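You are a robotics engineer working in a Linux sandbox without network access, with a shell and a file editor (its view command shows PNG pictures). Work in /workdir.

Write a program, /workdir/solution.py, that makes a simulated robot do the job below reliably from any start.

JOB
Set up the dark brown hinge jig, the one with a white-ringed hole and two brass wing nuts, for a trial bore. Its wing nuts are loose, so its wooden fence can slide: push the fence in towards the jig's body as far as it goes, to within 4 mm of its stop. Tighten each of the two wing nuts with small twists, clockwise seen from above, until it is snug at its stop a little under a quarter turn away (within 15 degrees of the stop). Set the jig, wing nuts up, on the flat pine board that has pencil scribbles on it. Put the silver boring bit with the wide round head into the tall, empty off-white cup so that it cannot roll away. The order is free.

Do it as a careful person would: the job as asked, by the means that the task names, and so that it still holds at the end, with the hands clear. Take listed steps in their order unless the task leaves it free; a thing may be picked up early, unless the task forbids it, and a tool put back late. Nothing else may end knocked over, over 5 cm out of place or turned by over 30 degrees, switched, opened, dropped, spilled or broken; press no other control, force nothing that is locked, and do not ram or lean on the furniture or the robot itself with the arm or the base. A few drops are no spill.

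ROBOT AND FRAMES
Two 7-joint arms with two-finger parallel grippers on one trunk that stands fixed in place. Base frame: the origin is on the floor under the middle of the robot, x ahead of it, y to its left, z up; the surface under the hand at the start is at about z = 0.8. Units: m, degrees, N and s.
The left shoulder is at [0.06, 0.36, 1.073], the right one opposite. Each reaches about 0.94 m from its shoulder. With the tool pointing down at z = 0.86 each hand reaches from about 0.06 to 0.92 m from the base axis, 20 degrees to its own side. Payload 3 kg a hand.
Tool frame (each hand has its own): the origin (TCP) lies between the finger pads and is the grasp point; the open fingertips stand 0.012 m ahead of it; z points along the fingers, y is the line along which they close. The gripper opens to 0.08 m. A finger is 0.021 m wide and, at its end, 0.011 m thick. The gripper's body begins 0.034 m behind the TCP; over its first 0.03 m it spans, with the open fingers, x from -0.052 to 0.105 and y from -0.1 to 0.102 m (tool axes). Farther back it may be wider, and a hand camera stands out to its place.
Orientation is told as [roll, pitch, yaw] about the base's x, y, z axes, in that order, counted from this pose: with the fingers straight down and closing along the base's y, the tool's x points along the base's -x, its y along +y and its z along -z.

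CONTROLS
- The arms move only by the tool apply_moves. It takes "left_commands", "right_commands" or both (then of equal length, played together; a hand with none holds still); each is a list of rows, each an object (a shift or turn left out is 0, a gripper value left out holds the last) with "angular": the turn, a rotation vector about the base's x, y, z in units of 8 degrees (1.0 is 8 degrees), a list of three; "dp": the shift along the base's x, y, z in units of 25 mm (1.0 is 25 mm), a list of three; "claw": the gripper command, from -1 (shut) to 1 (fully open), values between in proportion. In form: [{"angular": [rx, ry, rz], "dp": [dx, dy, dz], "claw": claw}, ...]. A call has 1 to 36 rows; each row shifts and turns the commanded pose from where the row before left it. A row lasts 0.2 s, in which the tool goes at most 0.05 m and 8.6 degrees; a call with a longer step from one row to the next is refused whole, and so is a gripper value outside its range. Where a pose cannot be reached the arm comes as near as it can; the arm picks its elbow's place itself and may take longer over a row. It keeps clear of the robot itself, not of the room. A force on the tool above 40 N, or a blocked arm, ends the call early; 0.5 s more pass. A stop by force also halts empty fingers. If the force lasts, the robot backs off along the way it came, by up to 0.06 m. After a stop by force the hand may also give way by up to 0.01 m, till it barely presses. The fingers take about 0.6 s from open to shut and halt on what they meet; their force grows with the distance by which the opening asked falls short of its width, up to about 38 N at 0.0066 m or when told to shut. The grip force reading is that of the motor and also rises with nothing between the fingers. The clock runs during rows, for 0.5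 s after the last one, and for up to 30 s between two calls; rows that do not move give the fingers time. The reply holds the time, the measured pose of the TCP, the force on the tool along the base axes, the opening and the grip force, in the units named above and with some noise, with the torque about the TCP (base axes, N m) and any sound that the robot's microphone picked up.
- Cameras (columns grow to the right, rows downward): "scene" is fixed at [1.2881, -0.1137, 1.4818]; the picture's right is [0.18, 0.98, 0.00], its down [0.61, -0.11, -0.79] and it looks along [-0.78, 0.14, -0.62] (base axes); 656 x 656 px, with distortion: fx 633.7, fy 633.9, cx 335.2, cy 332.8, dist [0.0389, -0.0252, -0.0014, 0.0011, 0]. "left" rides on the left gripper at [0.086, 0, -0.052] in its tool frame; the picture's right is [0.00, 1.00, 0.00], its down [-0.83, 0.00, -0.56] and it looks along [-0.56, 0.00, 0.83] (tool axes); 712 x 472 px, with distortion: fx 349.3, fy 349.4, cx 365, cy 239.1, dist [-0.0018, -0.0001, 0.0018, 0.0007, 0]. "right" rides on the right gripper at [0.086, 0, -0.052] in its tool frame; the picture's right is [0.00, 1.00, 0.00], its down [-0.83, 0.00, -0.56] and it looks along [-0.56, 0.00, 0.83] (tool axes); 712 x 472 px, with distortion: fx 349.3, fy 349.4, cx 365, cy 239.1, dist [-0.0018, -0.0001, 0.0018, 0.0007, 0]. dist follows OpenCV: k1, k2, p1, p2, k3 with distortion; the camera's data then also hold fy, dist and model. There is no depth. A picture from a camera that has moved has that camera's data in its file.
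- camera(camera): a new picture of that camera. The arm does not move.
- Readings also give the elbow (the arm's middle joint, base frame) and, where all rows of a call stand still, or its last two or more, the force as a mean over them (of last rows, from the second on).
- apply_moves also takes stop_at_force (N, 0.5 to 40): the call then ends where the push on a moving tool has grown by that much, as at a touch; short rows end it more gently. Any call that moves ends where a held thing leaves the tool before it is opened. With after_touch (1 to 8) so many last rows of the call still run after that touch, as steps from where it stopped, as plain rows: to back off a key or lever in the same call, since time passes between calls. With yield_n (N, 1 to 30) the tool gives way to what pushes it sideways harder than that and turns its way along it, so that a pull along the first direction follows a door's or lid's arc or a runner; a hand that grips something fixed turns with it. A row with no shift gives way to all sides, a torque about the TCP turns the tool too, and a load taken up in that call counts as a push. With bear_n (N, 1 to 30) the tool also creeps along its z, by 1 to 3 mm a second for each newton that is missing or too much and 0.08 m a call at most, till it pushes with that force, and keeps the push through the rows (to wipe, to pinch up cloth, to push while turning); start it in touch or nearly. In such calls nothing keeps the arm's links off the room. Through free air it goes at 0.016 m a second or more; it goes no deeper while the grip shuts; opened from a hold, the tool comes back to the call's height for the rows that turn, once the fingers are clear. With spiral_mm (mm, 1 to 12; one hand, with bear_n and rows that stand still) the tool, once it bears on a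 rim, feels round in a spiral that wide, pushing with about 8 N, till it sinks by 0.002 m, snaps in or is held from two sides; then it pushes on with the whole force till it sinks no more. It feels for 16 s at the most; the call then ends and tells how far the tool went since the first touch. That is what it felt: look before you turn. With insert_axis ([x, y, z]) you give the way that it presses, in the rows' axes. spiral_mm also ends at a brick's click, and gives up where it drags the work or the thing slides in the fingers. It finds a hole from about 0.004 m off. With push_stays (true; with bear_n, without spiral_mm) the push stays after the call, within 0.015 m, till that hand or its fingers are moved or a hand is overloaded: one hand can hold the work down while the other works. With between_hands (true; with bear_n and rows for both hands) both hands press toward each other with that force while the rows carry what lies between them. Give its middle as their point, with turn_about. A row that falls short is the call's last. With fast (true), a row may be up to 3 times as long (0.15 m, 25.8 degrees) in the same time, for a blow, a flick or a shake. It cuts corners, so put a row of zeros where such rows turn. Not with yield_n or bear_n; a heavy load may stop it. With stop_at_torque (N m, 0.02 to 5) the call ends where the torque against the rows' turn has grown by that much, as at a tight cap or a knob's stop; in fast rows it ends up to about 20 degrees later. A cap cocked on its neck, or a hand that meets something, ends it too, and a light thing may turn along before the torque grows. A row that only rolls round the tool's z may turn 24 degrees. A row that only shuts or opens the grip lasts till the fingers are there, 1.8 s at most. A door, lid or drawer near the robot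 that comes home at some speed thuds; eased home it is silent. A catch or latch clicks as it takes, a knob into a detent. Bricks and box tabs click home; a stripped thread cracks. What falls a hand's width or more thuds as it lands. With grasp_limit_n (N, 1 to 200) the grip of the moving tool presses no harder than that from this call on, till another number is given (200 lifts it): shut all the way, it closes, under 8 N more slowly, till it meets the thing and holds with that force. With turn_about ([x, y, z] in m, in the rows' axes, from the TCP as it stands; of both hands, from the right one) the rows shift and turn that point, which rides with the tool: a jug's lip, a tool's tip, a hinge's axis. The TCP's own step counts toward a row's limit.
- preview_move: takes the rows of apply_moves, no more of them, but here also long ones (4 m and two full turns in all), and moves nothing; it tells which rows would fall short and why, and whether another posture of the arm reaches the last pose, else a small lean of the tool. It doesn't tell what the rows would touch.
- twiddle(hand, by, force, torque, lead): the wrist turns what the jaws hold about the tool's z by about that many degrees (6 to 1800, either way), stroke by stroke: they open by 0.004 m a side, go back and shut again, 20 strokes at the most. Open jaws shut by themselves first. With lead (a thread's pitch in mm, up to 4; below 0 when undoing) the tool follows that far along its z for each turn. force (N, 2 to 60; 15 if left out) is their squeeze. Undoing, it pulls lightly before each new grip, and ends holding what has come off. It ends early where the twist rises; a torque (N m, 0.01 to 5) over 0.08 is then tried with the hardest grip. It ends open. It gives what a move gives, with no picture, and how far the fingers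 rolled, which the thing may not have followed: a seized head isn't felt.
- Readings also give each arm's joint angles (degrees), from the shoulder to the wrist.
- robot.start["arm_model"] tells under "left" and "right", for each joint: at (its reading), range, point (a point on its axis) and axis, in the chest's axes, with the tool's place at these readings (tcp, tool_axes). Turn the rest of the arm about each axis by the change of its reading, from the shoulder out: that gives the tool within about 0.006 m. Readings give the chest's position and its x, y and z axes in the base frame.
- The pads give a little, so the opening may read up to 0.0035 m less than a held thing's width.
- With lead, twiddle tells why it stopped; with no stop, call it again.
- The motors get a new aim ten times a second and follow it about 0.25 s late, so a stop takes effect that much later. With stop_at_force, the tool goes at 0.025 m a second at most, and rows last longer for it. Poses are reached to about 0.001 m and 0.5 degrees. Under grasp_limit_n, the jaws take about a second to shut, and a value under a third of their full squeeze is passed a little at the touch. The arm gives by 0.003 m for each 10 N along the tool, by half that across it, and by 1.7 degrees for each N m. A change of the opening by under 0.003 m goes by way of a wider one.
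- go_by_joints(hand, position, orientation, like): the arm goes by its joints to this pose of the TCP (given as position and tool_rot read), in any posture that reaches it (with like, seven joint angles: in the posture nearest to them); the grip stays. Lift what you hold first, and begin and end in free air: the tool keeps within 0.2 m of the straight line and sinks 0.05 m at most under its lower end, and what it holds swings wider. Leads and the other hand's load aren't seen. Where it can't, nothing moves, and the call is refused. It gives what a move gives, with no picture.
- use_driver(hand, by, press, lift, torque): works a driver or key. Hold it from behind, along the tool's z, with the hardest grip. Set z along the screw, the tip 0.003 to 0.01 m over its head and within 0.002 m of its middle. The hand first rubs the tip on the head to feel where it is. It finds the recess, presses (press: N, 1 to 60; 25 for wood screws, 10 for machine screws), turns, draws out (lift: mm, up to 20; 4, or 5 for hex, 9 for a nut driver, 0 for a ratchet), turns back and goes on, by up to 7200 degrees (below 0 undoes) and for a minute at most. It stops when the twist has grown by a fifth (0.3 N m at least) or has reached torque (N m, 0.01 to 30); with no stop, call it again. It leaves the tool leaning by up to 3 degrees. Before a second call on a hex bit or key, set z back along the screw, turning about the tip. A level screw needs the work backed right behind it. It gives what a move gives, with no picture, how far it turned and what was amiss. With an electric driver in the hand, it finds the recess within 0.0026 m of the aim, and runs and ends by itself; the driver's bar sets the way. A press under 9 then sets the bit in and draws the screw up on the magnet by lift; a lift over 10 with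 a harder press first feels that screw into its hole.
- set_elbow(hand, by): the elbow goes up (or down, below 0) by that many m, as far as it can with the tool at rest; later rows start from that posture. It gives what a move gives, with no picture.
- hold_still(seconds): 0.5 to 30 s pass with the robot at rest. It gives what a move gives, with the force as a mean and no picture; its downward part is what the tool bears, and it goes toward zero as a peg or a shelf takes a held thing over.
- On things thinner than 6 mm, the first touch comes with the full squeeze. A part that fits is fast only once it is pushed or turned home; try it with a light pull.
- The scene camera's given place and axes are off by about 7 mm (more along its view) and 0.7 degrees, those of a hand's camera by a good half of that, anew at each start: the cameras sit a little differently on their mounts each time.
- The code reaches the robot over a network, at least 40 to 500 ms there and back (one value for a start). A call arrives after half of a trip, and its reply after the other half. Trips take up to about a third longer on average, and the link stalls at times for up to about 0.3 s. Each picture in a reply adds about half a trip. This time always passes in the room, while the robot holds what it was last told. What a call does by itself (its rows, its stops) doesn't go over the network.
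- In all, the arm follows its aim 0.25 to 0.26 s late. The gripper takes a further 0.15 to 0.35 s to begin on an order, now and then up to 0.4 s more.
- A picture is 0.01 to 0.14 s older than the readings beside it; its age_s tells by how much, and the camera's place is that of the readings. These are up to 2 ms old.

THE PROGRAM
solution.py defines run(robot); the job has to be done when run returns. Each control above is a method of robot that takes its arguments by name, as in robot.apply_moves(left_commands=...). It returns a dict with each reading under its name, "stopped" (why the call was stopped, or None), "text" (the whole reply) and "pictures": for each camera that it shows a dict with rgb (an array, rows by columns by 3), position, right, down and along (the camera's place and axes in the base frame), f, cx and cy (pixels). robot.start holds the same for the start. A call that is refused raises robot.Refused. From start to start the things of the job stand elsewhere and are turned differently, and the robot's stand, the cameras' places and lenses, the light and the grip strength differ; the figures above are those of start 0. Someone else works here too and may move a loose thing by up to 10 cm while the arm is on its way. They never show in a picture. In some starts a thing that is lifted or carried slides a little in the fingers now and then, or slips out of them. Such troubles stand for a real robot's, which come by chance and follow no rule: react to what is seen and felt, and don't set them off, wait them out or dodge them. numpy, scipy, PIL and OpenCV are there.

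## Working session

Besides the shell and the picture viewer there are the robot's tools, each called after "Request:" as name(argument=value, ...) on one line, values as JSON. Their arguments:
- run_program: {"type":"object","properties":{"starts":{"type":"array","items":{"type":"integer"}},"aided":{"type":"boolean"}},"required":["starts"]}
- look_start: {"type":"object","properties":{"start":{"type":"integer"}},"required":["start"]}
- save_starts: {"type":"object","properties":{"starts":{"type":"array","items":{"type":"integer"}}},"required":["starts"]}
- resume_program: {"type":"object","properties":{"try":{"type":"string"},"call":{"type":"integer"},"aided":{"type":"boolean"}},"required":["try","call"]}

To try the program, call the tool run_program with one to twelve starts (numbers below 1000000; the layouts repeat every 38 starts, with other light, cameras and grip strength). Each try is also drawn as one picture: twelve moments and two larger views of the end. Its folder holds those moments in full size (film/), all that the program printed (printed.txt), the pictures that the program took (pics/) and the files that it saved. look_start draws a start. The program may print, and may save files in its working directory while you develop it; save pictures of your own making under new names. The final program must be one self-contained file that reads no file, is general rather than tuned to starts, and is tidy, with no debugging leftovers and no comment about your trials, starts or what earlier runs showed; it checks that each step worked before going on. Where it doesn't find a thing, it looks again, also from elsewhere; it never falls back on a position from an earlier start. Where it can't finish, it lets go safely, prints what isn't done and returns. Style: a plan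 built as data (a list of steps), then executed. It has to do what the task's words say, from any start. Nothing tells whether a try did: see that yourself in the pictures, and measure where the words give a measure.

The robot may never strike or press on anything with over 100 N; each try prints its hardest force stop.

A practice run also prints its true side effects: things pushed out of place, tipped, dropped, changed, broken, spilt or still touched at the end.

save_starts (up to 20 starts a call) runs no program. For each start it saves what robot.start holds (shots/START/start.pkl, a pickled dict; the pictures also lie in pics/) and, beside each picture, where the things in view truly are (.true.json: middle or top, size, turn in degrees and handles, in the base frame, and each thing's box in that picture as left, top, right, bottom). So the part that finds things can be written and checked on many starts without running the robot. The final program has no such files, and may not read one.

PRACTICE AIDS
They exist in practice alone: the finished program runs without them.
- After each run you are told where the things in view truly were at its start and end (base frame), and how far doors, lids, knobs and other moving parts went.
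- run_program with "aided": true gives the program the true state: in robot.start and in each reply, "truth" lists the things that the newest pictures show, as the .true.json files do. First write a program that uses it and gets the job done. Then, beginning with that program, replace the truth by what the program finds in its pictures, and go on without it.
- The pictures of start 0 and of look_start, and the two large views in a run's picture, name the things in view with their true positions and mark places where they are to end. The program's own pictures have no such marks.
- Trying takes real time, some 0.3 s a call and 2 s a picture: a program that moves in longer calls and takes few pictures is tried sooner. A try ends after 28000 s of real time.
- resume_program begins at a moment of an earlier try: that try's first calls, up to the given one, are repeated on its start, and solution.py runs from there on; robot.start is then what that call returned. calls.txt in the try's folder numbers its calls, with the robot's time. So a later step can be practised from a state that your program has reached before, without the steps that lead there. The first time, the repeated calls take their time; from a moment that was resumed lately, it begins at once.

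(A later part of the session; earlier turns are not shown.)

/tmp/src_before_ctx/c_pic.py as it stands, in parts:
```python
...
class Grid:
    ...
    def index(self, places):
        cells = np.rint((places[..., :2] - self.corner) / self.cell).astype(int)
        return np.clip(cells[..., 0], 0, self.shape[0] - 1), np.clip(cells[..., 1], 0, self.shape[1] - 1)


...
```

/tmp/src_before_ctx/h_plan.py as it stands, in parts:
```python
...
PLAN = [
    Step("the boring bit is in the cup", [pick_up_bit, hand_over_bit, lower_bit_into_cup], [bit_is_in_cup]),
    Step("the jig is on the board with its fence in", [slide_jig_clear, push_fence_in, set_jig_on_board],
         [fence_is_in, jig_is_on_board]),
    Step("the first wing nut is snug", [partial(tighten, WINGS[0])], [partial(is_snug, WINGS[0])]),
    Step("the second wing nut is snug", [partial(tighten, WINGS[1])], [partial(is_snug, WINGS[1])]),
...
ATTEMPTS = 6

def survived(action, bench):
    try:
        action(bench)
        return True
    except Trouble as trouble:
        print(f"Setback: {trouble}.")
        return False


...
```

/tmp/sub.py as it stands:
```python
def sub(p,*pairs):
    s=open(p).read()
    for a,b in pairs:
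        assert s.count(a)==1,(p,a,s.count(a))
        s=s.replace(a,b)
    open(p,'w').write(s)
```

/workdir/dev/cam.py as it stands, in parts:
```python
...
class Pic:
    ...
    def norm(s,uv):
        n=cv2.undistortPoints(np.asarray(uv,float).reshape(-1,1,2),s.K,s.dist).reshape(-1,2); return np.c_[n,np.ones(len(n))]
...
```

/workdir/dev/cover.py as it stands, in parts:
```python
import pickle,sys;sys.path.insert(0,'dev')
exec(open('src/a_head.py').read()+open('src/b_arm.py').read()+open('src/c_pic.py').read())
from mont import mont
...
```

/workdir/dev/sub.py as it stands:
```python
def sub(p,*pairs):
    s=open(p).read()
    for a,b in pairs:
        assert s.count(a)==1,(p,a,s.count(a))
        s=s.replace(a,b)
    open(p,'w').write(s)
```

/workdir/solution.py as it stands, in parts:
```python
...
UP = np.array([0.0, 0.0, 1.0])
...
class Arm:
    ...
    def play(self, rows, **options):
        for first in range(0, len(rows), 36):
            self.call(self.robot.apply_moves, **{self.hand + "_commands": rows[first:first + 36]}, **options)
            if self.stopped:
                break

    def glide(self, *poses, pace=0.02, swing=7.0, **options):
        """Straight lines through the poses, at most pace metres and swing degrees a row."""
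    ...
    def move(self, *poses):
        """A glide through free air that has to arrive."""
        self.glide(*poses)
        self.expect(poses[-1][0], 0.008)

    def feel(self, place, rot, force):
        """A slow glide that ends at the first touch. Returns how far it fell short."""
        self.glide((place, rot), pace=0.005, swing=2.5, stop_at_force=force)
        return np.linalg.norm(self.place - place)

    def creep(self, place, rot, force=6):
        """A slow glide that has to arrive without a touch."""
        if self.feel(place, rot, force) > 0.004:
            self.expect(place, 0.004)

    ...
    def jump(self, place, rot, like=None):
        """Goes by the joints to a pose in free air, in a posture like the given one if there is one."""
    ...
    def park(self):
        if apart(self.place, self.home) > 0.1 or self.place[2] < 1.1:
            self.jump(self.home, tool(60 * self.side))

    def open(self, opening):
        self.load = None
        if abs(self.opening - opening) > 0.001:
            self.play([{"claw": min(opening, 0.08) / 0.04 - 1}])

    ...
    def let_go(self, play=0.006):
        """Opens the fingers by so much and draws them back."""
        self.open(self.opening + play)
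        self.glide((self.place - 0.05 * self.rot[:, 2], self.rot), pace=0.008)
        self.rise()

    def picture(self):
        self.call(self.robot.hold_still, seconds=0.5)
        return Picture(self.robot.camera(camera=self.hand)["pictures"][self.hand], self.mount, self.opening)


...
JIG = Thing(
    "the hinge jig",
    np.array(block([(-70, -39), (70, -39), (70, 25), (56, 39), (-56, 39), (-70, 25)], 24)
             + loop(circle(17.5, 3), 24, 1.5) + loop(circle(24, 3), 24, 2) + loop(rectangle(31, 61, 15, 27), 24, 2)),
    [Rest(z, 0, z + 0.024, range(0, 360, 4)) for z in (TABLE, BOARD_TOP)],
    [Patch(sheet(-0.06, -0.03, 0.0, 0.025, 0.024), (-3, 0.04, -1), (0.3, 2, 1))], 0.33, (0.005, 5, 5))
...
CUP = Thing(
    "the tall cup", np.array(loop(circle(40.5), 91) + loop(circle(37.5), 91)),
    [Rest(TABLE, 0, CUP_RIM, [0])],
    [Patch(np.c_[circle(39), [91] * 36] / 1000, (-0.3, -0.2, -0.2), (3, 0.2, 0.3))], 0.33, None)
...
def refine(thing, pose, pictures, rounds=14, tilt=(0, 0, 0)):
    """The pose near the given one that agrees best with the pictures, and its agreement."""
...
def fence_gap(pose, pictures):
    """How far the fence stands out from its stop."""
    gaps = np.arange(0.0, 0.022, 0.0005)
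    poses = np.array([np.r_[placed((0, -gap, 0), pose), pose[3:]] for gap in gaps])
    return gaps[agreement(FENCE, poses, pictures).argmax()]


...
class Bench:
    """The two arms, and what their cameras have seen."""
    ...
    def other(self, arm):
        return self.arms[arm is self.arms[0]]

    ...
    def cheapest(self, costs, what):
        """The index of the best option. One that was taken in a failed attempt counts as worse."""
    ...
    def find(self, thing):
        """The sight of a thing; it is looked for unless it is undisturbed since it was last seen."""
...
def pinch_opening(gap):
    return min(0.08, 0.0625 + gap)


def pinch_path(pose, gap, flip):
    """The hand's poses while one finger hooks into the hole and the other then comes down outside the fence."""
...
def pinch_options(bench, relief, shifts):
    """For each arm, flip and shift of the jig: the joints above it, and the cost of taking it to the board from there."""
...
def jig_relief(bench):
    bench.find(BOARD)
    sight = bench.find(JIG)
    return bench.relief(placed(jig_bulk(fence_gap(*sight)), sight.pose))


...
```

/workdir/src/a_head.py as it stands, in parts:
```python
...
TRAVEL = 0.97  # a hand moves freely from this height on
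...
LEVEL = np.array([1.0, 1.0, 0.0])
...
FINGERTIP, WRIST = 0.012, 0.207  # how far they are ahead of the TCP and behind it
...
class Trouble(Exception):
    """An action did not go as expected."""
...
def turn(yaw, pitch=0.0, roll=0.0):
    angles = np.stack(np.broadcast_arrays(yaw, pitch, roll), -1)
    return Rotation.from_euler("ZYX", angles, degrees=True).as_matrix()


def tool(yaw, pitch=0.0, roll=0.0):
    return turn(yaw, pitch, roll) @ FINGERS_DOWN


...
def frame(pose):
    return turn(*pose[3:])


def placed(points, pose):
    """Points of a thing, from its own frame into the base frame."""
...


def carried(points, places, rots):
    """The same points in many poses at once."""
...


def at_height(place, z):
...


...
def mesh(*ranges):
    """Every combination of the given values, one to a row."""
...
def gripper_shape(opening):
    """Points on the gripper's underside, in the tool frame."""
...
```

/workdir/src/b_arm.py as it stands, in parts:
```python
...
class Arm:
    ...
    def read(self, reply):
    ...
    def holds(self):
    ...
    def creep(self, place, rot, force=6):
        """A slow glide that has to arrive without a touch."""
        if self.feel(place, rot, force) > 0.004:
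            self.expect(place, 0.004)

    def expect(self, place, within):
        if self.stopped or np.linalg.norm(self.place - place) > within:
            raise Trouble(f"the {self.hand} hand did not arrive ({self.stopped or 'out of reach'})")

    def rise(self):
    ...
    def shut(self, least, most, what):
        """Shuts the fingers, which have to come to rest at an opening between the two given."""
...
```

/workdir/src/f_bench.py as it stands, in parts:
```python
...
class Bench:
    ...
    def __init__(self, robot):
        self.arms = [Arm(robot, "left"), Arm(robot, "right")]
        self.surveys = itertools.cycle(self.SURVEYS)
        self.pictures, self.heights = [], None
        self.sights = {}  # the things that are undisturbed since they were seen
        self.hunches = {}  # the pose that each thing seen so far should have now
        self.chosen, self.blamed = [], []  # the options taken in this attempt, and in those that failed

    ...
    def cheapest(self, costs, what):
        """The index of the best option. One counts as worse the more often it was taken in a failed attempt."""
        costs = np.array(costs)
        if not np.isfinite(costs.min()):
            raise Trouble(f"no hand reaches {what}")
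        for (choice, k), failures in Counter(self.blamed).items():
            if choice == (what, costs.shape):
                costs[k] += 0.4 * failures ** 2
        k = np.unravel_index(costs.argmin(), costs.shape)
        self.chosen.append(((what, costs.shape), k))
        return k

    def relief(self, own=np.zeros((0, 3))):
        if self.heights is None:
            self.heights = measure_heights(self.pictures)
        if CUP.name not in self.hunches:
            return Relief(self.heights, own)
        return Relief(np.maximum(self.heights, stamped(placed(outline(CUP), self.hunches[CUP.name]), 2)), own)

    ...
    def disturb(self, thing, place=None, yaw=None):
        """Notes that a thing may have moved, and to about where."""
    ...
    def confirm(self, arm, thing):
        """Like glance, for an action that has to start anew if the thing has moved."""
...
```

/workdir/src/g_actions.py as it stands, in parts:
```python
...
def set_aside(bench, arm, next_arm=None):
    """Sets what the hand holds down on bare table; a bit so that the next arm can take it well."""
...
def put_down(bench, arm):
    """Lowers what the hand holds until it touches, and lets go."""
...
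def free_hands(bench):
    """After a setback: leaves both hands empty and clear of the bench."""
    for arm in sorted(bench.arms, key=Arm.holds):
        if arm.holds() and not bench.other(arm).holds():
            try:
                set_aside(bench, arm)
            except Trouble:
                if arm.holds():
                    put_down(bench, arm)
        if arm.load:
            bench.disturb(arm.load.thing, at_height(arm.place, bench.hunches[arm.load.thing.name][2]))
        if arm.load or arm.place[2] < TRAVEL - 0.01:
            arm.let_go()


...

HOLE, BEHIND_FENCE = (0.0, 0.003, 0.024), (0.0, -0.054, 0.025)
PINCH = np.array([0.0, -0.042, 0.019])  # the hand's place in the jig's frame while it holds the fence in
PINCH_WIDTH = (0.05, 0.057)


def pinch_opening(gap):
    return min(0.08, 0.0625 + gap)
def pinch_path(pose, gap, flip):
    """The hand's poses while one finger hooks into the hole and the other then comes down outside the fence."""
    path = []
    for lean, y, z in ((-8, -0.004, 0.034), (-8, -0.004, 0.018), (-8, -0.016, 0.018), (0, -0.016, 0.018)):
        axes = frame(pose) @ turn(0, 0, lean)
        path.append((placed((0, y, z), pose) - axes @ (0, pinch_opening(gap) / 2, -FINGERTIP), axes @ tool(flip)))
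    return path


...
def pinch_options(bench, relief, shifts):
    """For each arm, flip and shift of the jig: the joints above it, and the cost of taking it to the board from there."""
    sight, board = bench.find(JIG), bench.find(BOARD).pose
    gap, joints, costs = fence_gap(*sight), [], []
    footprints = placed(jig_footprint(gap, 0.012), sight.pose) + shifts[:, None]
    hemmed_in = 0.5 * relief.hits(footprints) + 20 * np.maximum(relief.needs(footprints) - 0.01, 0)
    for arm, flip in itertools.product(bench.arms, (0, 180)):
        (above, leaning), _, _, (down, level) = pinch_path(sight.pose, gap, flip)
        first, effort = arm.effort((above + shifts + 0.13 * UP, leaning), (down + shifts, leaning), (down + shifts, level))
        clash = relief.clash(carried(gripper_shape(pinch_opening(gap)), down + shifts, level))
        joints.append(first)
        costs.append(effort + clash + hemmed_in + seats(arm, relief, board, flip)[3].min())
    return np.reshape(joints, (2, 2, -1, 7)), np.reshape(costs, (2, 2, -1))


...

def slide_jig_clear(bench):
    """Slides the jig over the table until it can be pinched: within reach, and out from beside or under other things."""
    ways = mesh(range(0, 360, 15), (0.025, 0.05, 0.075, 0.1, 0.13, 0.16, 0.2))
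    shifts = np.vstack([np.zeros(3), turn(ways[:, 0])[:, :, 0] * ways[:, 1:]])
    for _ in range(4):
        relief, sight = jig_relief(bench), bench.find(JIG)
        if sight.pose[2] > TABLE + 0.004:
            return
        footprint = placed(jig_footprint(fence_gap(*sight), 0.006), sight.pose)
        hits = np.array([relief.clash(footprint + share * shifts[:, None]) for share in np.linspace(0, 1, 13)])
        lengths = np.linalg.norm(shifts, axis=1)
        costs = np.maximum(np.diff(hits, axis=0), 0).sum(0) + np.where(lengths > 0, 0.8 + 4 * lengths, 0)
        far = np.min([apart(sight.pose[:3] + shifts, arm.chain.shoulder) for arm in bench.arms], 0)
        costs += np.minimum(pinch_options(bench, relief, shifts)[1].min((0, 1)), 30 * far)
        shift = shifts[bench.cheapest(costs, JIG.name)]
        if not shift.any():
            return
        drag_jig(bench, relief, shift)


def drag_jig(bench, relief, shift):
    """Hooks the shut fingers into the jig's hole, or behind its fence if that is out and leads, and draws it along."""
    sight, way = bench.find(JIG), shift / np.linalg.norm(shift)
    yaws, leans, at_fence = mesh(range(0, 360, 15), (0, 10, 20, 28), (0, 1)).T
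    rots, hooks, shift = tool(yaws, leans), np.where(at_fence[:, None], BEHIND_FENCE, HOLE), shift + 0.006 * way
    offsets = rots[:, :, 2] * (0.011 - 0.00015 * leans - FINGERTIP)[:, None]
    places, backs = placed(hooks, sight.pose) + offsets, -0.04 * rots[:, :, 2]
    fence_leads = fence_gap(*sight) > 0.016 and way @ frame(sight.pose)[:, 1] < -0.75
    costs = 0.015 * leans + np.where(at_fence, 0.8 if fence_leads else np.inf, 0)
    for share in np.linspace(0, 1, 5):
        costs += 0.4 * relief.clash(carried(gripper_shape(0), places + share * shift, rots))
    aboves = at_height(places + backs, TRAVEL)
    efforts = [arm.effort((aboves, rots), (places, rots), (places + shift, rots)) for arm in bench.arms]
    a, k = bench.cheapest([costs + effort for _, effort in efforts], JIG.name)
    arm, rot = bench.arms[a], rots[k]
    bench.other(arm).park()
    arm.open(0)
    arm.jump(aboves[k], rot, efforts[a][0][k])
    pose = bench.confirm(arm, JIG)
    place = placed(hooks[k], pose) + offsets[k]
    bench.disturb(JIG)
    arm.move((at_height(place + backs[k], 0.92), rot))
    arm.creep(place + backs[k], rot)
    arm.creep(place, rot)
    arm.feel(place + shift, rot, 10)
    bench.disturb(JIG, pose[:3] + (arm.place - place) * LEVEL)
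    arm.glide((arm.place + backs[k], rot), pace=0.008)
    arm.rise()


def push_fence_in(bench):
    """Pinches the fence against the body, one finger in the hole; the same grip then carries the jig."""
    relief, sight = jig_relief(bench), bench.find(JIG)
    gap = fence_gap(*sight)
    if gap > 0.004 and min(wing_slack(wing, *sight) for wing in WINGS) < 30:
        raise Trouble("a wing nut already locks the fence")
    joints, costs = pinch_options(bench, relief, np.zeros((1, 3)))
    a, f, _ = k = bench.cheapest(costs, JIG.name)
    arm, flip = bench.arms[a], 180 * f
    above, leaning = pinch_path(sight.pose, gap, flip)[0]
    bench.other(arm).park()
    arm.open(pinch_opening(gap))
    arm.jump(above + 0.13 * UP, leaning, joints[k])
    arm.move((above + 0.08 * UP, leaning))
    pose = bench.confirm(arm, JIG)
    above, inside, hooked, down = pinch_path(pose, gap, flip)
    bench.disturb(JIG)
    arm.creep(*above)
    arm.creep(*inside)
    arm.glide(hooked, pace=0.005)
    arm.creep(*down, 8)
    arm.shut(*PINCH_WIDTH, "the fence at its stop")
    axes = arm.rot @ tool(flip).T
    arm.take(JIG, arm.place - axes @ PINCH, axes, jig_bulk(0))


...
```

```bash
cd /workdir; cat src/[a-h]_*.py > solution.py; cat >> solution.py <<'EOF'

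class Spy:
    def __init__(s,r): s.r=r; s.start=r.start; s.Refused=r.Refused; s.T={}; s.last=None
    def __getattr__(s,name):
        def f(**k):
            rep=getattr(s.r,name)(**k)
            for t in rep.get('truth',None) or []: s.T[t['name']]=t
            if name!='camera': s.last=rep
            return rep
        return f
def run(robot):
    robot=Spy(robot); bench=Bench(robot); dice=np.random.default_rng(1)
    for a in bench.arms:
        a.park(); print('park',a.hand,np.degrees(a.joints).round(),a.place)
    relief, sight = jig_relief(bench), bench.find(JIG)
    for a in bench.arms:
        a.park(); print('park',a.hand,np.degrees(a.joints).round(),a.place)
    gap = fence_gap(*sight)
    joints, costs = pinch_options(bench, relief, np.zeros((1, 3)))
    a, f, _ = k = bench.cheapest(costs, JIG.name)
    arm, flip = bench.arms[a], 180 * f
    F=lambda: np.round(np.array(robot.last[arm.hand+'_ft_force']))
    def true():
        t=robot.T['hinge boring jig']; return t
    pose=sight.pose
    above, leaning = pinch_path(pose, gap, flip)[0]
    bench.other(arm).park()
    arm.open(pinch_opening(gap))
    arm.jump(above + 0.13 * UP, leaning, joints[k])
    for i in range(7):
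        above, leaning = pinch_path(pose, gap, flip)[0]
        arm.move((above + 0.08 * UP, leaning))
        pose,sc=refine(JIG,pose,[arm.picture()])
        e=pose+np.r_[dice.uniform(-1,1,3)*[.0015,.0015,.001],dice.uniform(-1,1),0,0]
        path=pinch_path(e,gap,flip); out=[]
        try:
            arm.creep(*path[0]); arm.creep(*path[1]); arm.glide(path[2],pace=0.005); out.append(F())
            short=arm.feel(*path[3],8); out+=[F(),round(short*1000,1),bool(arm.stopped)]
        except Trouble as t: out.append(str(t)[:60])
        print(i,arm.hand,flip,np.round((e-pose)[:3]*1000,1),*out)
        if i<6:
            arm.glide((arm.place+0.03*UP,arm.rot),pace=0.005)
    arm.play([{"claw":-1}]); print('shut',arm.opening,F(),robot.T['jig fence'].get('now'))
    p,r=arm.place,arm.rot
    for i in range(5):
        arm.open(arm.opening+0.010); o=arm.opening
        e=dice.uniform(-1,1,3)*[.001,.001,0]
        short=arm.feel(p+e-0.011*UP,r,8); print(' down',round(o,4),F(),round(short*1000,1),bool(arm.stopped),end='')
        arm.play([{"claw":-1}]); print(' shut',arm.opening,F())
        if i<4:
            arm.open(arm.opening+0.010); arm.glide((p,r),pace=.005); arm.play([{"claw":-1}])
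    arm.let_go()
EOF
python3 -c "import solution"
```

```text
(no output)
```

Request:
run_program(starts=[4,6,49,57], aided=true)

```text
start 4: the program ran to its end; ended at 255 s after 146 calls; force stops 0; side effects: none; picture: runs/030_start4/film.png
truly, at the start (base frame, m): jig fence middle [0.589, 0.075, 0.813], slid to 0.02 (shut 0.0, open 0.02); jig right wing cam middle [0.593, -0.001, 0.833], turned to 80.0 degrees (shut 0.0, open 80.0); jig left wing cam middle [0.665, 0.069, 0.833], turned to 80.0 degrees (shut 0.0, open 80.0); hinge boring jig middle [0.642, 0.02, 0.812], turned -136.0 degrees; pencil-marked pine board middle [0.398, -0.091, 0.809], turned 171.0 degrees; hinge cup bit middle [0.338, -0.398, 0.818], turned -49.0 degrees; mixing cup middle [0.503, 0.412, 0.845], turned -155.0 degrees; steel nail middle [0.615, 0.26, 0.846], slid to 0.0 (shut -0.012, open 0.02); left long clamp screw handle middle [0.701, -0.168, 0.852], turned to 0.0 degrees (shut -3888.0, open 216.0); copper nail middle [0.615, 0.39, 0.846], slid to 0.0 (shut -0.012, open 0.02); left long clamp clutch tab middle [0.739, -0.133, 0.853], turned to -0.0 degrees (shut 0.0, open 9.0); pine block with nails middle [0.615, 0.32, 0.819], turned -90.0 degrees; left long clamp sliding jaw middle [0.754, -0.116, 0.853], slid to 0.8765 (shut 0.068, open 1.0); sander switch middle [0.755, 0.359, 0.857], slid to 0.0 (shut 0.0, open 0.016); left long clamp swivel pad middle [0.808, -0.174, 0.852], slid to 0.0 (shut -0.027, open 0.002); cordless palm sander middle [0.79, 0.366, 0.855], turned -90.0 degrees
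truly, at the end (base frame, m): jig fence middle [0.587, 0.076, 0.813], slid to -0.0 (shut 0.0, open 0.02); jig right wing cam middle [0.577, 0.015, 0.833], turned to 80.0 degrees (shut 0.0, open 80.0); jig left wing cam middle [0.649, 0.084, 0.833], turned to 80.0 degrees (shut 0.0, open 80.0); hinge boring jig middle [0.626, 0.036, 0.812], turned -136.0 degrees; pencil-marked pine board middle [0.398, -0.091, 0.809], turned 171.0 degrees; hinge cup bit middle [0.338, -0.398, 0.818], turned -49.0 degrees; mixing cup middle [0.503, 0.412, 0.845], turned -155.0 degrees; steel nail middle [0.615, 0.26, 0.846], slid to 0.0 (shut -0.012, open 0.02); left long clamp sliding jaw middle [0.754, -0.116, 0.853], slid to 0.8765 (shut 0.068, open 1.0); left long clamp clutch tab middle [0.739, -0.133, 0.853], turned to -0.0 degrees (shut 0.0, open 9.0); left long clamp screw handle middle [0.701, -0.168, 0.852], turned to 0.0 degrees (shut -3888.0, open 216.0); pine block with nails middle [0.615, 0.32, 0.819], turned -90.0 degrees; left long clamp swivel pad middle [0.808, -0.174, 0.852], slid to 0.0 (shut -0.027, open 0.002); copper nail middle [0.615, 0.39, 0.846], slid to 0.0 (shut -0.012, open 0.02); sander switch middle [0.755, 0.359, 0.857], slid to 0.0 (shut 0.0, open 0.016); cordless palm sander middle [0.79, 0.366, 0.855], turned -90.0 degrees
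truly, parts that move: jig fence slides from 0 (shut) to 20 (open) mm: 20 at the start, -0 to 20 on the way, -0 at the end; jig right wing cam turns from 0 (shut) to 80 (open) degrees: 80 at the start, 80 to 80 on the way, 80 at the end; jig left wing cam turns from 0 (shut) to 80 (open) degrees: 80 at the start, 80 to 80 on the way, 80 at the end; steel nail slides from -12 (shut) to 20 (open) mm: 0 at the start, 0 to 0 on the way, 0 at the end; left long clamp screw handle turns from -3888 (shut) to 216 (open) degrees: 0 at the start, 0 to 0 on the way, 0 at the end; copper nail slides from -12 (shut) to 20 (open) mm: 0 at the start, 0 to 0 on the way, 0 at the end; left long clamp clutch tab turns from 0 (shut) to 9 (open) degrees: -0 at the start, -0 to -0 on the way, -0 at the end; left long clamp sliding jaw slides from 68 (shut) to 1000 (open) mm: 876.5 at the start, 876.5 to 876.5 on the way, 876.5 at the end
park left [ -2. -31. -42. 130. -20.  76.  11.] [0.326  0.6997 1.1451]
park right [ -2. -31. -41. 130. -20.  76.  11.] [ 0.3267 -0.6993  1.1453]
park left [ -3. -31. -41. 130. -20.  76.  11.] [0.3273 0.699  1.1454]
park right [ -3. -31. -41. 130. -20.  76.  11.] [ 0.3261 -0.7001  1.1453]
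0 left 180 [ 0.   1.4 -0.7] [ 0. -2. -1.] [ 1. -0.  0.] 2.3 False
1 left 180 [-0.6 -0.2  0.7] [ 1. -1.  0.] [ 0. -0. -0.] 2.3 False
2 left 180 [ 0.1 -1.4  0.5] [0. 0. 0.] [ 0.  0. -0.] 1.8 False
3 left 180 [-0.5  0.9 -0.4] [ 2. -1. -0.] [-0. -0.  0.] 1.4 False
4 left 180 [-1.1 -0.3 -0.6] [ 1. -1. -0.] [ 1. -1.  0.] 0.8 False
5 left 180 [ 0.8 -0.7 -0. ] [-0. -0.  0.] [ 1.  0. -0.] 1.9 False
6 left 180 [1.4 0.7 0.1] [ 1.  1. -0.] [-1. -0. -0.] 0.6 False
shut 0.0534 [-0.  1.  2.] -0.0
 down 0.0639 [-1. -1. -0.] 1.3 False shut 0.0536 [-1.  0.  4.]
 down 0.0635 [-0. -1.  1.] 0.7 False shut 0.0536 [ 1. -1.  1.]
 down 0.0635 [-0. -0. -0.] 1.2 False shut 0.0536 [-0. -2. -0.]
 down 0.0634 [-1.  0.  0.] 0.9 False shut 0.0536 [ 1. -0.  0.]
 down 0.0632 [0. 0. 0.] 0.7 False shut 0.0534 [-1.  0.  0.]

start 6: the program ran to its end; ended at 239 s after 147 calls; force stops 0; side effects: none; picture: runs/030_start6/film.png
truly, at the start (base frame, m): jig fence middle [0.65, -0.181, 0.813], slid to 0.02 (shut 0.0, open 0.02); jig right wing cam middle [0.619, -0.251, 0.833], turned to 80.0 degrees (shut 0.0, open 80.0); jig left wing cam middle [0.715, -0.221, 0.833], turned to 80.0 degrees (shut 0.0, open 80.0); hinge boring jig middle [0.673, -0.254, 0.812], turned -162.0 degrees; pencil-marked pine board middle [0.438, 0.047, 0.809], turned -83.0 degrees; hinge cup bit middle [0.497, -0.361, 0.818], turned -104.0 degrees; mixing cup middle [0.313, 0.205, 0.845], turned 169.0 degrees; steel nail middle [0.615, 0.06, 0.846], slid to 0.0 (shut -0.012, open 0.02); copper nail middle [0.615, 0.19, 0.846], slid to 0.0 (shut -0.012, open 0.02); sander switch middle [0.755, 0.159, 0.857], slid to 0.0 (shut 0.0, open 0.016); pine block with nails middle [0.615, 0.12,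 0.819], turned -90.0 degrees; cordless palm sander middle [0.79, 0.166, 0.855], turned -90.0 degrees; battery pack middle [0.79, 0.233, 0.866], turned -90.0 degrees; left long clamp screw handle middle [0.701, -0.368, 0.852], turned to 0.0 degrees (shut -3888.0, open 216.0); sander pad middle [0.79, 0.15, 0.808], turned to 0.0 degrees (shut 0.0, open 360.0)
truly, at the end (base frame, m): jig fence middle [0.647, -0.177, 0.813], slid to -0.0 (shut 0.0, open 0.02); jig right wing cam middle [0.611, -0.228, 0.833], turned to 80.0 degrees (shut 0.0, open 80.0); jig left wing cam middle [0.706, -0.197, 0.833], turned to 80.0 degrees (shut 0.0, open 80.0); hinge boring jig middle [0.664, -0.231, 0.812], turned -162.0 degrees; pencil-marked pine board middle [0.438, 0.047, 0.809], turned -83.0 degrees; hinge cup bit middle [0.497, -0.361, 0.818], turned -104.0 degrees; mixing cup middle [0.313, 0.205, 0.845], turned 169.0 degrees; left long clamp sliding jaw middle [0.753, -0.316, 0.853], slid to 0.8765 (shut 0.068, open 1.0); left long clamp clutch tab middle [0.739, -0.333, 0.853], turned to -0.0 degrees (shut 0.0, open 9.0); left long clamp screw handle middle [0.701, -0.368, 0.852], turned to 0.0 degrees (shut -3888.0, open 216.0); left long clamp swivel pad middle [0.807, -0.374, 0.852], slid to 0.0 (shut -0.027, open 0.002); steel nail middle [0.615, 0.06, 0.846], slid to 0.0 (shut -0.012, open 0.02); corner block middle [0.884, -0.384, 0.838], turned -90.0 degrees; pine block with nails middle [0.615, 0.12, 0.819], turned -90.0 degrees; sander switch middle [0.755, 0.159, 0.857], slid to 0.0 (shut 0.0, open 0.016); wood chip middle [1.003, -0.207, 0.802], turned -90.0 degrees
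truly, parts that move: jig fence slides from 0 (shut) to 20 (open) mm: 20 at the start, -0 to 20 on the way, -0 at the end; jig right wing cam turns from 0 (shut) to 80 (open) degrees: 80 at the start, 80 to 80 on the way, 80 at the end; jig left wing cam turns from 0 (shut) to 80 (open) degrees: 80 at the start, 80 to 80 on the way, 80 at the end; steel nail slides from -12 (shut) to 20 (open) mm: 0 at the start, 0 to 0 on the way, 0 at the end; copper nail slides from -12 (shut) to 20 (open) mm: 0 at the start, 0 to 0 on the way, 0 at the end; sander switch slides from 0 (shut) to 16 (open) mm: 0 at the start, 0 to 0 on the way, 0 at the end; left long clamp screw handle turns from -3888 (shut) to 216 (open) degrees: 0 at the start, 0 to 0 on the way, 0 at the end; sander pad turns from 0 (shut) to 360 (open) degrees: 0 at the start, 0 to 0 on the way, 0 at the end
park left [ -3. -31. -41. 130. -20.  76.  11.] [0.326  0.6991 1.1453]
park right [ -2. -31. -42. 130. -20.  76.  11.] [ 0.3263 -0.7     1.145 ]
park left [ -3. -31. -41. 130. -20.  76.  11.] [0.3265 0.7    1.1457]
park right [ -2. -31. -42. 130. -20.  76.  11.] [ 0.326  -0.7005  1.1438]
0 right 180 [ 0.   1.4 -0.7] [ 2. -2.  2.] [ 0. -1. -0.] 1.8 False
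1 right 180 [-0.6 -0.2  0.7] [ 0. -2.  1.] [ 1. -1. -0.] 0.9 False
2 right 180 [ 0.1 -1.4  0.5] [ 0. -0.  0.] [-0. -0. -0.] 1.2 False
3 right 180 [-0.5  0.9 -0.4] [ 1. -3.  2.] [ 1. -1. -1.] 0.7 False
4 right 180 [-1.1 -0.3 -0.6] [-0. -1.  1.] [-0. -2.  0.] 0.8 False
5 right 180 [ 0.8 -0.7 -0. ] [-0.  1.  0.] [ 0. -0.  0.] 2.4 False
6 right 180 [1.4 0.7 0.1] [ 1. -2.  1.] [0. 0. 0.] 2.3 False
shut 0.0535 [-0.  1. -0.] -0.0
 down 0.0638 [-1. -0. -1.] 1.7 False shut 0.0536 [-1. -0.  0.]
 down 0.0634 [0. 1. 1.] 1.6 False shut 0.0534 [-1. -0. -0.]
 down 0.0634 [1. 1. 0.] 1.4 False shut 0.0537 [ 1. -1. -0.]
 down 0.0635 [-0.  0.  1.] 1.0 False shut 0.0536 [-0.  0.  1.]
 down 0.0634 [ 1. -1.  1.] 1.2 False shut 0.0537 [-1. -1. -1.]

start 49: the program ran to its end; ended at 239 s after 145 calls; force stops 0; side effects: none; picture: runs/030_start49/film.png
truly, at the start (base frame, m): jig fence middle [0.625, -0.042, 0.813], slid to 0.02 (shut 0.0, open 0.02); jig right wing cam middle [0.684, -0.09, 0.833], turned to 80.0 degrees (shut 0.0, open 80.0); jig left wing cam middle [0.68, 0.01, 0.833], turned to 80.0 degrees (shut 0.0, open 80.0); hinge boring jig middle [0.701, -0.039, 0.812], turned -88.0 degrees; pencil-marked pine board middle [0.412, -0.155, 0.809], turned -14.0 degrees; hinge cup bit middle [0.364, -0.388, 0.818], turned -11.0 degrees; mixing cup middle [0.382, 0.356, 0.845], turned 12.0 degrees; steel nail middle [0.615, 0.26, 0.846], slid to 0.0 (shut -0.012, open 0.02); pine block with nails middle [0.615, 0.32, 0.819], turned -90.0 degrees; copper nail middle [0.615, 0.39, 0.846], slid to 0.0 (shut -0.012, open 0.02); left long clamp screw handle middle [0.701, -0.168, 0.852], turned to 0.0 degrees (shut -3888.0, open 216.0); sander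 switch middle [0.755, 0.359, 0.857], slid to 0.0 (shut 0.0, open 0.016); left long clamp clutch tab middle [0.739, -0.133, 0.853], turned to -0.0 degrees (shut 0.0, open 9.0); left long clamp sliding jaw middle [0.754, -0.116, 0.853], slid to 0.8765 (shut 0.068, open 1.0); cordless palm sander middle [0.79, 0.366, 0.855], turned -90.0 degrees; left long clamp swivel pad middle [0.808, -0.174, 0.852], slid to 0.0 (shut -0.027, open 0.002)
truly, at the end (base frame, m): jig fence middle [0.617, -0.042, 0.813], slid to -0.0 (shut 0.0, open 0.02); jig right wing cam middle [0.656, -0.091, 0.833], turned to 80.0 degrees (shut 0.0, open 80.0); jig left wing cam middle [0.652, 0.009, 0.833], turned to 80.0 degrees (shut 0.0, open 80.0); hinge boring jig middle [0.673, -0.04, 0.812], turned -88.0 degrees; pencil-marked pine board middle [0.412, -0.155, 0.809], turned -14.0 degrees; hinge cup bit middle [0.364, -0.388, 0.818], turned -11.0 degrees; mixing cup middle [0.382, 0.356, 0.845], turned 12.0 degrees; left long clamp clutch tab middle [0.739, -0.133, 0.853], turned to -0.0 degrees (shut 0.0, open 9.0); left long clamp sliding jaw middle [0.754, -0.116, 0.853], slid to 0.8765 (shut 0.068, open 1.0); left long clamp screw handle middle [0.701, -0.168, 0.852], turned to 0.0 degrees (shut -3888.0, open 216.0); left long clamp swivel pad middle [0.808, -0.174, 0.852], slid to 0.0 (shut -0.027, open 0.002); corner block middle [0.884, -0.184, 0.838], turned -90.0 degrees; steel nail middle [0.615, 0.26, 0.846], slid to 0.0 (shut -0.012, open 0.02); pine block with nails middle [0.615, 0.32, 0.819], turned -90.0 degrees; battery pack middle [0.574, -0.806, 0.826], turned -90.0 degrees; copper nail middle [0.615, 0.39, 0.846], slid to 0.0 (shut -0.012, open 0.02)
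truly, parts that move: jig fence slides from 0 (shut) to 20 (open) mm: 20 at the start, -0 to 20 on the way, -0 at the end; jig right wing cam turns from 0 (shut) to 80 (open) degrees: 80 at the start, 80 to 80 on the way, 80 at the end; jig left wing cam turns from 0 (shut) to 80 (open) degrees: 80 at the start, 80 to 80 on the way, 80 at the end; steel nail slides from -12 (shut) to 20 (open) mm: 0 at the start, 0 to 0 on the way, 0 at the end; copper nail slides from -12 (shut) to 20 (open) mm: 0 at the start, 0 to 0 on the way, 0 at the end; left long clamp screw handle turns from -3888 (shut) to 216 (open) degrees: 0 at the start, 0 to 0 on the way, 0 at the end; sander switch slides from 0 (shut) to 16 (open) mm: 0 at the start, 0 to 0 on the way, 0 at the end; left long clamp clutch tab turns from 0 (shut) to 9 (open) degrees: -0 at the start, -0 to -0 on the way, -0 at the end
park left [ -3. -31. -42. 130. -20.  76.  11.] [0.3262 0.7003 1.145 ]
park right [ -3. -31. -41. 130. -20.  76.  11.] [ 0.3269 -0.6995  1.1451]
park left [ -3. -31. -41. 130. -20.  76.  11.] [0.3272 0.699  1.1455]
park right [ -2. -31. -41. 130. -20.  76.  12.] [ 0.3271 -0.6996  1.1456]
0 left 0 [ 0.   1.4 -0.7] [ 2. -1.  0.] [ 0. -0.  1.] 1.0 False
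1 left 0 [-0.6 -0.2  0.7] [ 0.  1. -0.] [-1.  0. -1.] 1.9 False
2 left 0 [ 0.1 -1.4  0.5] [-0. -0.  0.] [-1. -0.  0.] 1.4 False
3 left 0 [-0.5  0.9 -0.4] [ 1. -0.  0.] [-1.  0. -0.] 3.6 False
4 left 0 [-1.1 -0.3 -0.6] [ 2. -0.  1.] [-0.  0.  1.] 2.5 False
5 left 0 [ 0.8 -0.7 -0. ] [ 2. -1.  1.] [-0. -0. -1.] 2.3 False
6 left 0 [1.4 0.7 0.1] [2. 1. 1.] [ 0.  1. -3.] 3.9 False
shut 0.0532 [-1.  1.  2.] -0.0
 down 0.0634 [ 0.  0. -0.] 3.3 False shut 0.0536 [ 1. -1.  1.]
 down 0.0632 [-0.  0.  0.] 2.3 False shut 0.0533 [ 1. -0. -0.]
 down 0.0632 [ 1.  0. -1.] 2.6 False shut 0.0537 [-0. -0.  1.]
 down 0.0633 [0. 0. 0.] 3.4 False shut 0.0536 [ 1.  1. -0.]
 down 0.0634 [ 0. -0.  1.] 2.1 False shut 0.0537 [-2.  1.  4.]

start 57: the program ran to its end; ended at 275 s after 146 calls; force stops 0; side effects: none; picture: runs/030_start57/film.png
truly, at the start (base frame, m): jig fence middle [0.724, 0.111, 0.813], slid to 0.02 (shut 0.0, open 0.02); jig right wing cam middle [0.717, 0.035, 0.833], turned to 80.0 degrees (shut 0.0, open 80.0); jig left wing cam middle [0.798, 0.094, 0.833], turned to 80.0 degrees (shut 0.0, open 80.0); hinge boring jig middle [0.769, 0.049, 0.812], turned -144.0 degrees; pencil-marked pine board middle [0.437, -0.063, 0.809], turned 81.0 degrees; hinge cup bit middle [0.292, -0.475, 0.818], turned -170.0 degrees; mixing cup middle [0.435, 0.452, 0.845], turned 26.0 degrees; copper nail middle [0.565, 0.29, 0.846], slid to 0.0 (shut -0.012, open 0.02); steel nail middle [0.565, 0.16, 0.846], slid to 0.0 (shut -0.012, open 0.02); sander switch middle [0.705, 0.259, 0.857], slid to 0.0 (shut 0.0, open 0.016); left long clamp screw handle middle [0.651, -0.268, 0.852], turned to 0.0 degrees (shut -3888.0, open 216.0); left long clamp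 clutch tab middle [0.689, -0.233, 0.853], turned to -0.0 degrees (shut 0.0, open 9.0); battery pack middle [0.74, 0.333, 0.866], turned -90.0 degrees; pine block with nails middle [0.565, 0.22, 0.819], turned -90.0 degrees; left long clamp sliding jaw middle [0.703, -0.216, 0.853], slid to 0.8765 (shut 0.068, open 1.0); cordless palm sander middle [0.74, 0.266, 0.855], turned -90.0 degrees
truly, at the end (base frame, m): jig fence middle [0.719, 0.114, 0.813], slid to -0.0 (shut 0.0, open 0.02); jig right wing cam middle [0.701, 0.054, 0.833], turned to 80.0 degrees (shut 0.0, open 80.0); jig left wing cam middle [0.781, 0.114, 0.833], turned to 80.0 degrees (shut 0.0, open 80.0); hinge boring jig middle [0.752, 0.069, 0.812], turned -143.0 degrees; pencil-marked pine board middle [0.437, -0.063, 0.809], turned 81.0 degrees; mixing cup middle [0.435, 0.452, 0.845], turned 26.0 degrees; sander switch middle [0.705, 0.259, 0.857], slid to 0.0 (shut 0.0, open 0.016); cordless palm sander middle [0.74, 0.266, 0.855], turned -90.0 degrees; sander pad middle [0.74, 0.25, 0.808], turned to 0.0 degrees (shut 0.0, open 360.0); battery pack middle [0.74, 0.333, 0.866], turned -90.0 degrees; pine block with nails middle [0.565, 0.22, 0.819], turned -90.0 degrees; wood moisture meter middle [0.95, 0.265, 0.811], turned -90.0 degrees; meter switch middle [0.95, 0.31, 0.824], slid to -0.0 (shut 0.0, open 0.014); left long clamp sliding jaw middle [0.703, -0.216, 0.853], slid to 0.8765 (shut 0.068, open 1.0); left long clamp swivel pad middle [0.758, -0.274, 0.852], slid to 0.0 (shut -0.027, open 0.002); left long clamp screw handle middle [0.651, -0.268, 0.852], turned to 0.0 degrees (shut -3888.0, open 216.0)
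truly, parts that move: jig fence slides from 0 (shut) to 20 (open) mm: 20 at the start, -0 to 20 on the way, -0 at the end; jig right wing cam turns from 0 (shut) to 80 (open) degrees: 80 at the start, 80 to 80 on the way, 80 at the end; jig left wing cam turns from 0 (shut) to 80 (open) degrees: 80 at the start, 80 to 80 on the way, 80 at the end; copper nail slides from -12 (shut) to 20 (open) mm: 0 at the start, 0 to 0 on the way, 0 at the end; steel nail slides from -12 (shut) to 20 (open) mm: 0 at the start, 0 to 0 on the way, 0 at the end; sander switch slides from 0 (shut) to 16 (open) mm: 0 at the start, 0 to 0 on the way, 0 at the end; left long clamp screw handle turns from -3888 (shut) to 216 (open) degrees: 0 at the start, 0 to 0 on the way, 0 at the end; left long clamp clutch tab turns from 0 (shut) to 9 (open) degrees: -0 at the start, -0 to -0 on the way, -0 at the end
park left [ -3. -31. -41. 130. -20.  76.  11.] [0.3268 0.6999 1.1453]
park right [ -2. -31. -41. 130. -20.  76.  11.] [ 0.3267 -0.6991  1.1451]
park left [ -3. -31. -41. 130. -20.  76.  11.] [0.326  0.6992 1.1453]
park right [ -3. -31. -41. 130. -20.  76.  11.] [ 0.3261 -0.7007  1.1452]
0 left 180 [ 0.   1.4 -0.7] [ 2. -2.  1.] [ 0.  0. -0.] 1.1 False
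1 left 180 [-0.6 -0.2  0.7] [ 1. -2. -1.] [-0.  0.  1.] 0.8 False
2 left 180 [ 0.1 -1.4  0.5] [ 0. -0. -0.] [ 0. -0.  1.] 0.7 False
3 left 180 [-0.5  0.9 -0.4] [ 1. -2. -0.] [-0. -2. -0.] 1.1 False
4 left 180 [-1.1 -0.3 -0.6] [ 1. -2.  1.] [ 0. -0.  1.] 0.5 False
5 left 180 [ 0.8 -0.7 -0. ] [ 0. -0. -1.] [ 0. -0. -0.] 1.4 False
6 left 180 [1.4 0.7 0.1] [0. 0. 1.] [-0. -0. -0.] 1.5 False
shut 0.0534 [-3.  1.  4.] -0.0
 down 0.0632 [ 0. -1.  0.] 0.8 False shut 0.0536 [ 0. -1.  0.]
 down 0.0634 [ 0. -0. -0.] 0.5 False shut 0.0534 [-0. -0. -1.]
 down 0.0634 [-0. -0. -0.] 1.0 False shut 0.0536 [-1.  2.  2.]
 down 0.0626 [ 1. -0.  0.] 1.5 False shut 0.0538 [-1.  1.  2.]
 down 0.0633 [-0. -0. -1.] 1.3 False shut 0.0537 [-2. -0. -1.]
```

```bash
cd /workdir; cat > /tmp/e2.py <<'EOF'
import sys; sys.path.insert(0,'/tmp')
from sub import sub
sub('src/b_arm.py',
('''        """A slow glide that has to arrive without a touch."""
        if self.feel(place, rot, force) > 0.004:
            self.expect(place, 0.004)
''','''        """A slow glide that may meet nothing until just before its end."""
        if self.feel(place, rot, force) > 0.004:
            self.expect(place, 0.007)
'''),
('''            raise Trouble(f"the {self.hand} hand did not arrive ({self.stopped or 'out of reach'})")
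''','''            raise Trouble(f"the {self.hand} hand {'was stopped' if self.stopped else 'fell short'} on its way")
'''))
sub('src/g_actions.py',
('''    """The hand's poses while one finger hooks into the hole and the other then comes down outside the fence."""
    path = []
    for lean, y, z in ((-8, -0.004, 0.034), (-8, -0.004, 0.018), (-8, -0.016, 0.018), (0, -0.016, 0.018)):
        axes = frame(pose) @ turn(0, 0, lean)
''','''    """The hand's poses while one finger hooks into the hole, the other comes down outside the fence, and both sink."""
    path = []
    for lean, y, z in PINCH_PATH:
        axes = frame(pose) @ turn(0, 0, lean)
'''),
('''PINCH_WIDTH = (0.05, 0.057)
''','''PINCH_WIDTH = (0.05, 0.057)
# The hand's lean, and the y and z of the fingertip that goes into the hole.
PINCH_PATH = [(-8, -0.004, 0.034), (-8, -0.004, 0.018), (-8, -0.016, 0.018), (0, -0.016, 0.018), (0, -0.016, 0.007)]
'''),
("(above, leaning), _, _, (down, level) = pinch_path","(above, leaning), *_, (down, level) = pinch_path"),
('''    above, inside, hooked, down = pinch_path(pose, gap, flip)
''','''    above, inside, hooked, astride, down = pinch_path(pose, gap, flip)
'''),
('''    arm.creep(*down, 8)
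    arm.shut(*PINCH_WIDTH, "the fence at its stop")
''','''    arm.creep(*astride, 8)
    arm.shut(*PINCH_WIDTH, "the fence at its stop")
    arm.open(arm.opening + 0.01)
    arm.creep(*down, 8)
    arm.shut(*PINCH_WIDTH, JIG.name)
'''),
('''        costs += np.minimum(pinch_options(bench, relief, shifts)[1].min((0, 1)), 30 * far)
''','''        costs += np.minimum(pinch_options(bench, relief, shifts)[1].min((0, 1)), 30 * far)
        reached = np.isfinite(hook_options(bench, relief, shifts[0])[1]).any((0, 2))
        costs[(lengths > 0) & ~(hooks_that_draw(sight, shifts) & reached).any(1)] = np.inf
'''))
s=open('src/g_actions.py').read()
a=s.index('def drag_jig'); b=s.index('def push_fence_in')
s=s[:a]+'''def drag_jig(bench, relief, shift):
    """Hooks the shut fingers into the jig and draws it along."""
    shift = shift + 0.006 * shift / np.linalg.norm(shift)
    joints, costs = hook_options(bench, relief, shift)
    costs[:, ~hooks_that_draw(bench.find(JIG), shift)] = np.inf
    a, h, k = bench.cheapest(costs, JIG.name)
    arm, rot = bench.arms[a], tool(*HOOK_ANGLES[k])
    back = -0.04 * rot[:, 2]
    bench.other(arm).park()
    arm.open(0)
    arm.jump(at_height(hook_places(bench.find(JIG).pose)[h, k] + back, TRAVEL), rot, joints[a, h, k])
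    pose = bench.confirm(arm, JIG)
    place = hook_places(pose)[h, k]
    bench.disturb(JIG)
    arm.move((at_height(place + back, 0.92), rot))
    arm.creep(place + back, rot)
    arm.creep(place, rot)
    arm.feel(place + shift, rot, 10)
    bench.disturb(JIG, pose[:3] + (arm.place - place) * LEVEL)
    arm.glide((arm.place + back, rot), pace=0.008)
    arm.rise()


'''+s[b:]
s=s.replace('''def slide_jig_clear(bench):''','''def hook_places(pose):
    """The hand's place for each hook and each of its angles."""
    depths = 0.011 - 0.00015 * HOOK_ANGLES[:, 1:]
    return placed(HOOKS, pose)[:, None] + tool(*HOOK_ANGLES.T)[:, :, 2] * (depths - FINGERTIP)


def hooks_that_draw(sight, shifts):
    """For each shift and hook: the hole draws the jig any way, the fence only if it is out and goes first."""
    leads = shifts @ frame(sight.pose)[:, 1] < -0.75 * np.linalg.norm(shifts, axis=-1)
    return np.stack([np.ones_like(leads), leads & (fence_gap(*sight) > 0.016)], -1)


def hook_options(bench, relief, shift):
    """For each arm, hook and angle of the hand: the joints above the jig, and the cost of drawing it along."""
    hooks, rots, joints, costs = hook_places(bench.find(JIG).pose), tool(*HOOK_ANGLES.T), [], []
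    for arm, (h, places) in itertools.product(bench.arms, enumerate(hooks)):
        aboves = at_height(places - 0.04 * rots[:, :, 2], TRAVEL)
        first, effort = arm.effort((aboves, rots), (places, rots), (places + shift, rots))
        clash = sum(relief.clash(carried(gripper_shape(0), places + share * shift, rots)) for share in np.linspace(0, 1, 5))
        joints.append(first)
        costs.append(effort + 0.4 * clash + 0.015 * HOOK_ANGLES[:, 1] + 0.8 * h)
    return np.reshape(joints, (2, 2, -1, 7)), np.reshape(costs, (2, 2, -1))


def slide_jig_clear(bench):''')
s=s.replace('''HOLE, BEHIND_FENCE = (0.0, 0.003, 0.024), (0.0, -0.054, 0.025)
''','''HOOKS = [(0.0, 0.003, 0.024), (0.0, -0.054, 0.025)]  # the hole, and the gap between the body and the fence
HOOK_ANGLES = mesh(range(0, 360, 15), (0, 10, 20, 28))
''')
s=s.replace('''        if arm.holds() and not bench.other(arm).holds():
            try:
                set_aside(bench, arm)
            except Trouble:
                if arm.holds():
                    put_down(bench, arm)
''','''        for way in (set_aside, set_aside, put_down):
            if arm.holds() and not bench.other(arm).holds():
                bench.attempt(way, arm)
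''')
open('src/g_actions.py','w').write(s)
EOF
python3 /tmp/e2.py
```

```text
(no output)
```

```bash
cd /workdir; cat > /tmp/e3.py <<'EOF'
import sys; sys.path.insert(0,'/tmp')
from sub import sub
sub('src/f_bench.py',
("self.chosen, self.blamed = [], []  #","self.chosen, self.blamed = [], Counter()  #"),
("in Counter(self.blamed).items():","in self.blamed.items():"),
('''    def relief(self, own''','''    def attempt(self, action, *arguments):
        """Runs an action and returns its trouble, if any. The options that led to a trouble are blamed for it."""
        self.chosen = []
        try:
            action(*arguments)
        except Trouble as trouble:
            print(f"Setback: {trouble}.")
            if not isinstance(trouble, Mishap):
                self.blamed.update(set(self.chosen))
            return trouble
        return None

    def relief(self, own'''))
sub('src/g_actions.py',("bench.attempt(way, arm)","bench.attempt(way, bench, arm)"))
s=open('src/h_plan.py').read()
s=s[:s.index('def survived')]+'''def perform(step, bench):
    """Does a step's actions, unless its checks hold already, and checks the outcome."""
    if all(check(bench) for check in step.checks):
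        return
    for action in step.actions:
        action(bench)
    if not all(check(bench) for check in step.checks):
        raise Trouble(f"the pictures do not yet show that {step.goal}")


def achieve(step, bench):
    """Performs a step, anew after each setback. Returns whether it is done."""
    for _ in range(ATTEMPTS):
        trouble = bench.attempt(perform, step, bench)
        if trouble is None:
            return True
        bench.attempt(free_hands, bench)
        if isinstance(trouble, Missing):
            break
    return False


def run(robot):
    bench = Bench(robot)
    for step in PLAN:
        achieve(step, bench)
    bench.disturb(CUP)
    undone = [step.goal for step in PLAN if not achieve(step, bench)]
    for arm in bench.arms:
        bench.attempt(arm.park)
    for goal in undone:
        print(f"Not done: {goal}.")
    if not undone:
        print("Done: " + "; ".join(step.goal for step in PLAN) + ".")
'''
open('src/h_plan.py','w').write(s)
EOF
python3 /tmp/e3.py; ./build.sh dev; python3 -m pyflakes solution.py 2>&1 | head
```

```text
1517 solution.py
python3.13: No module named pyflakes
```

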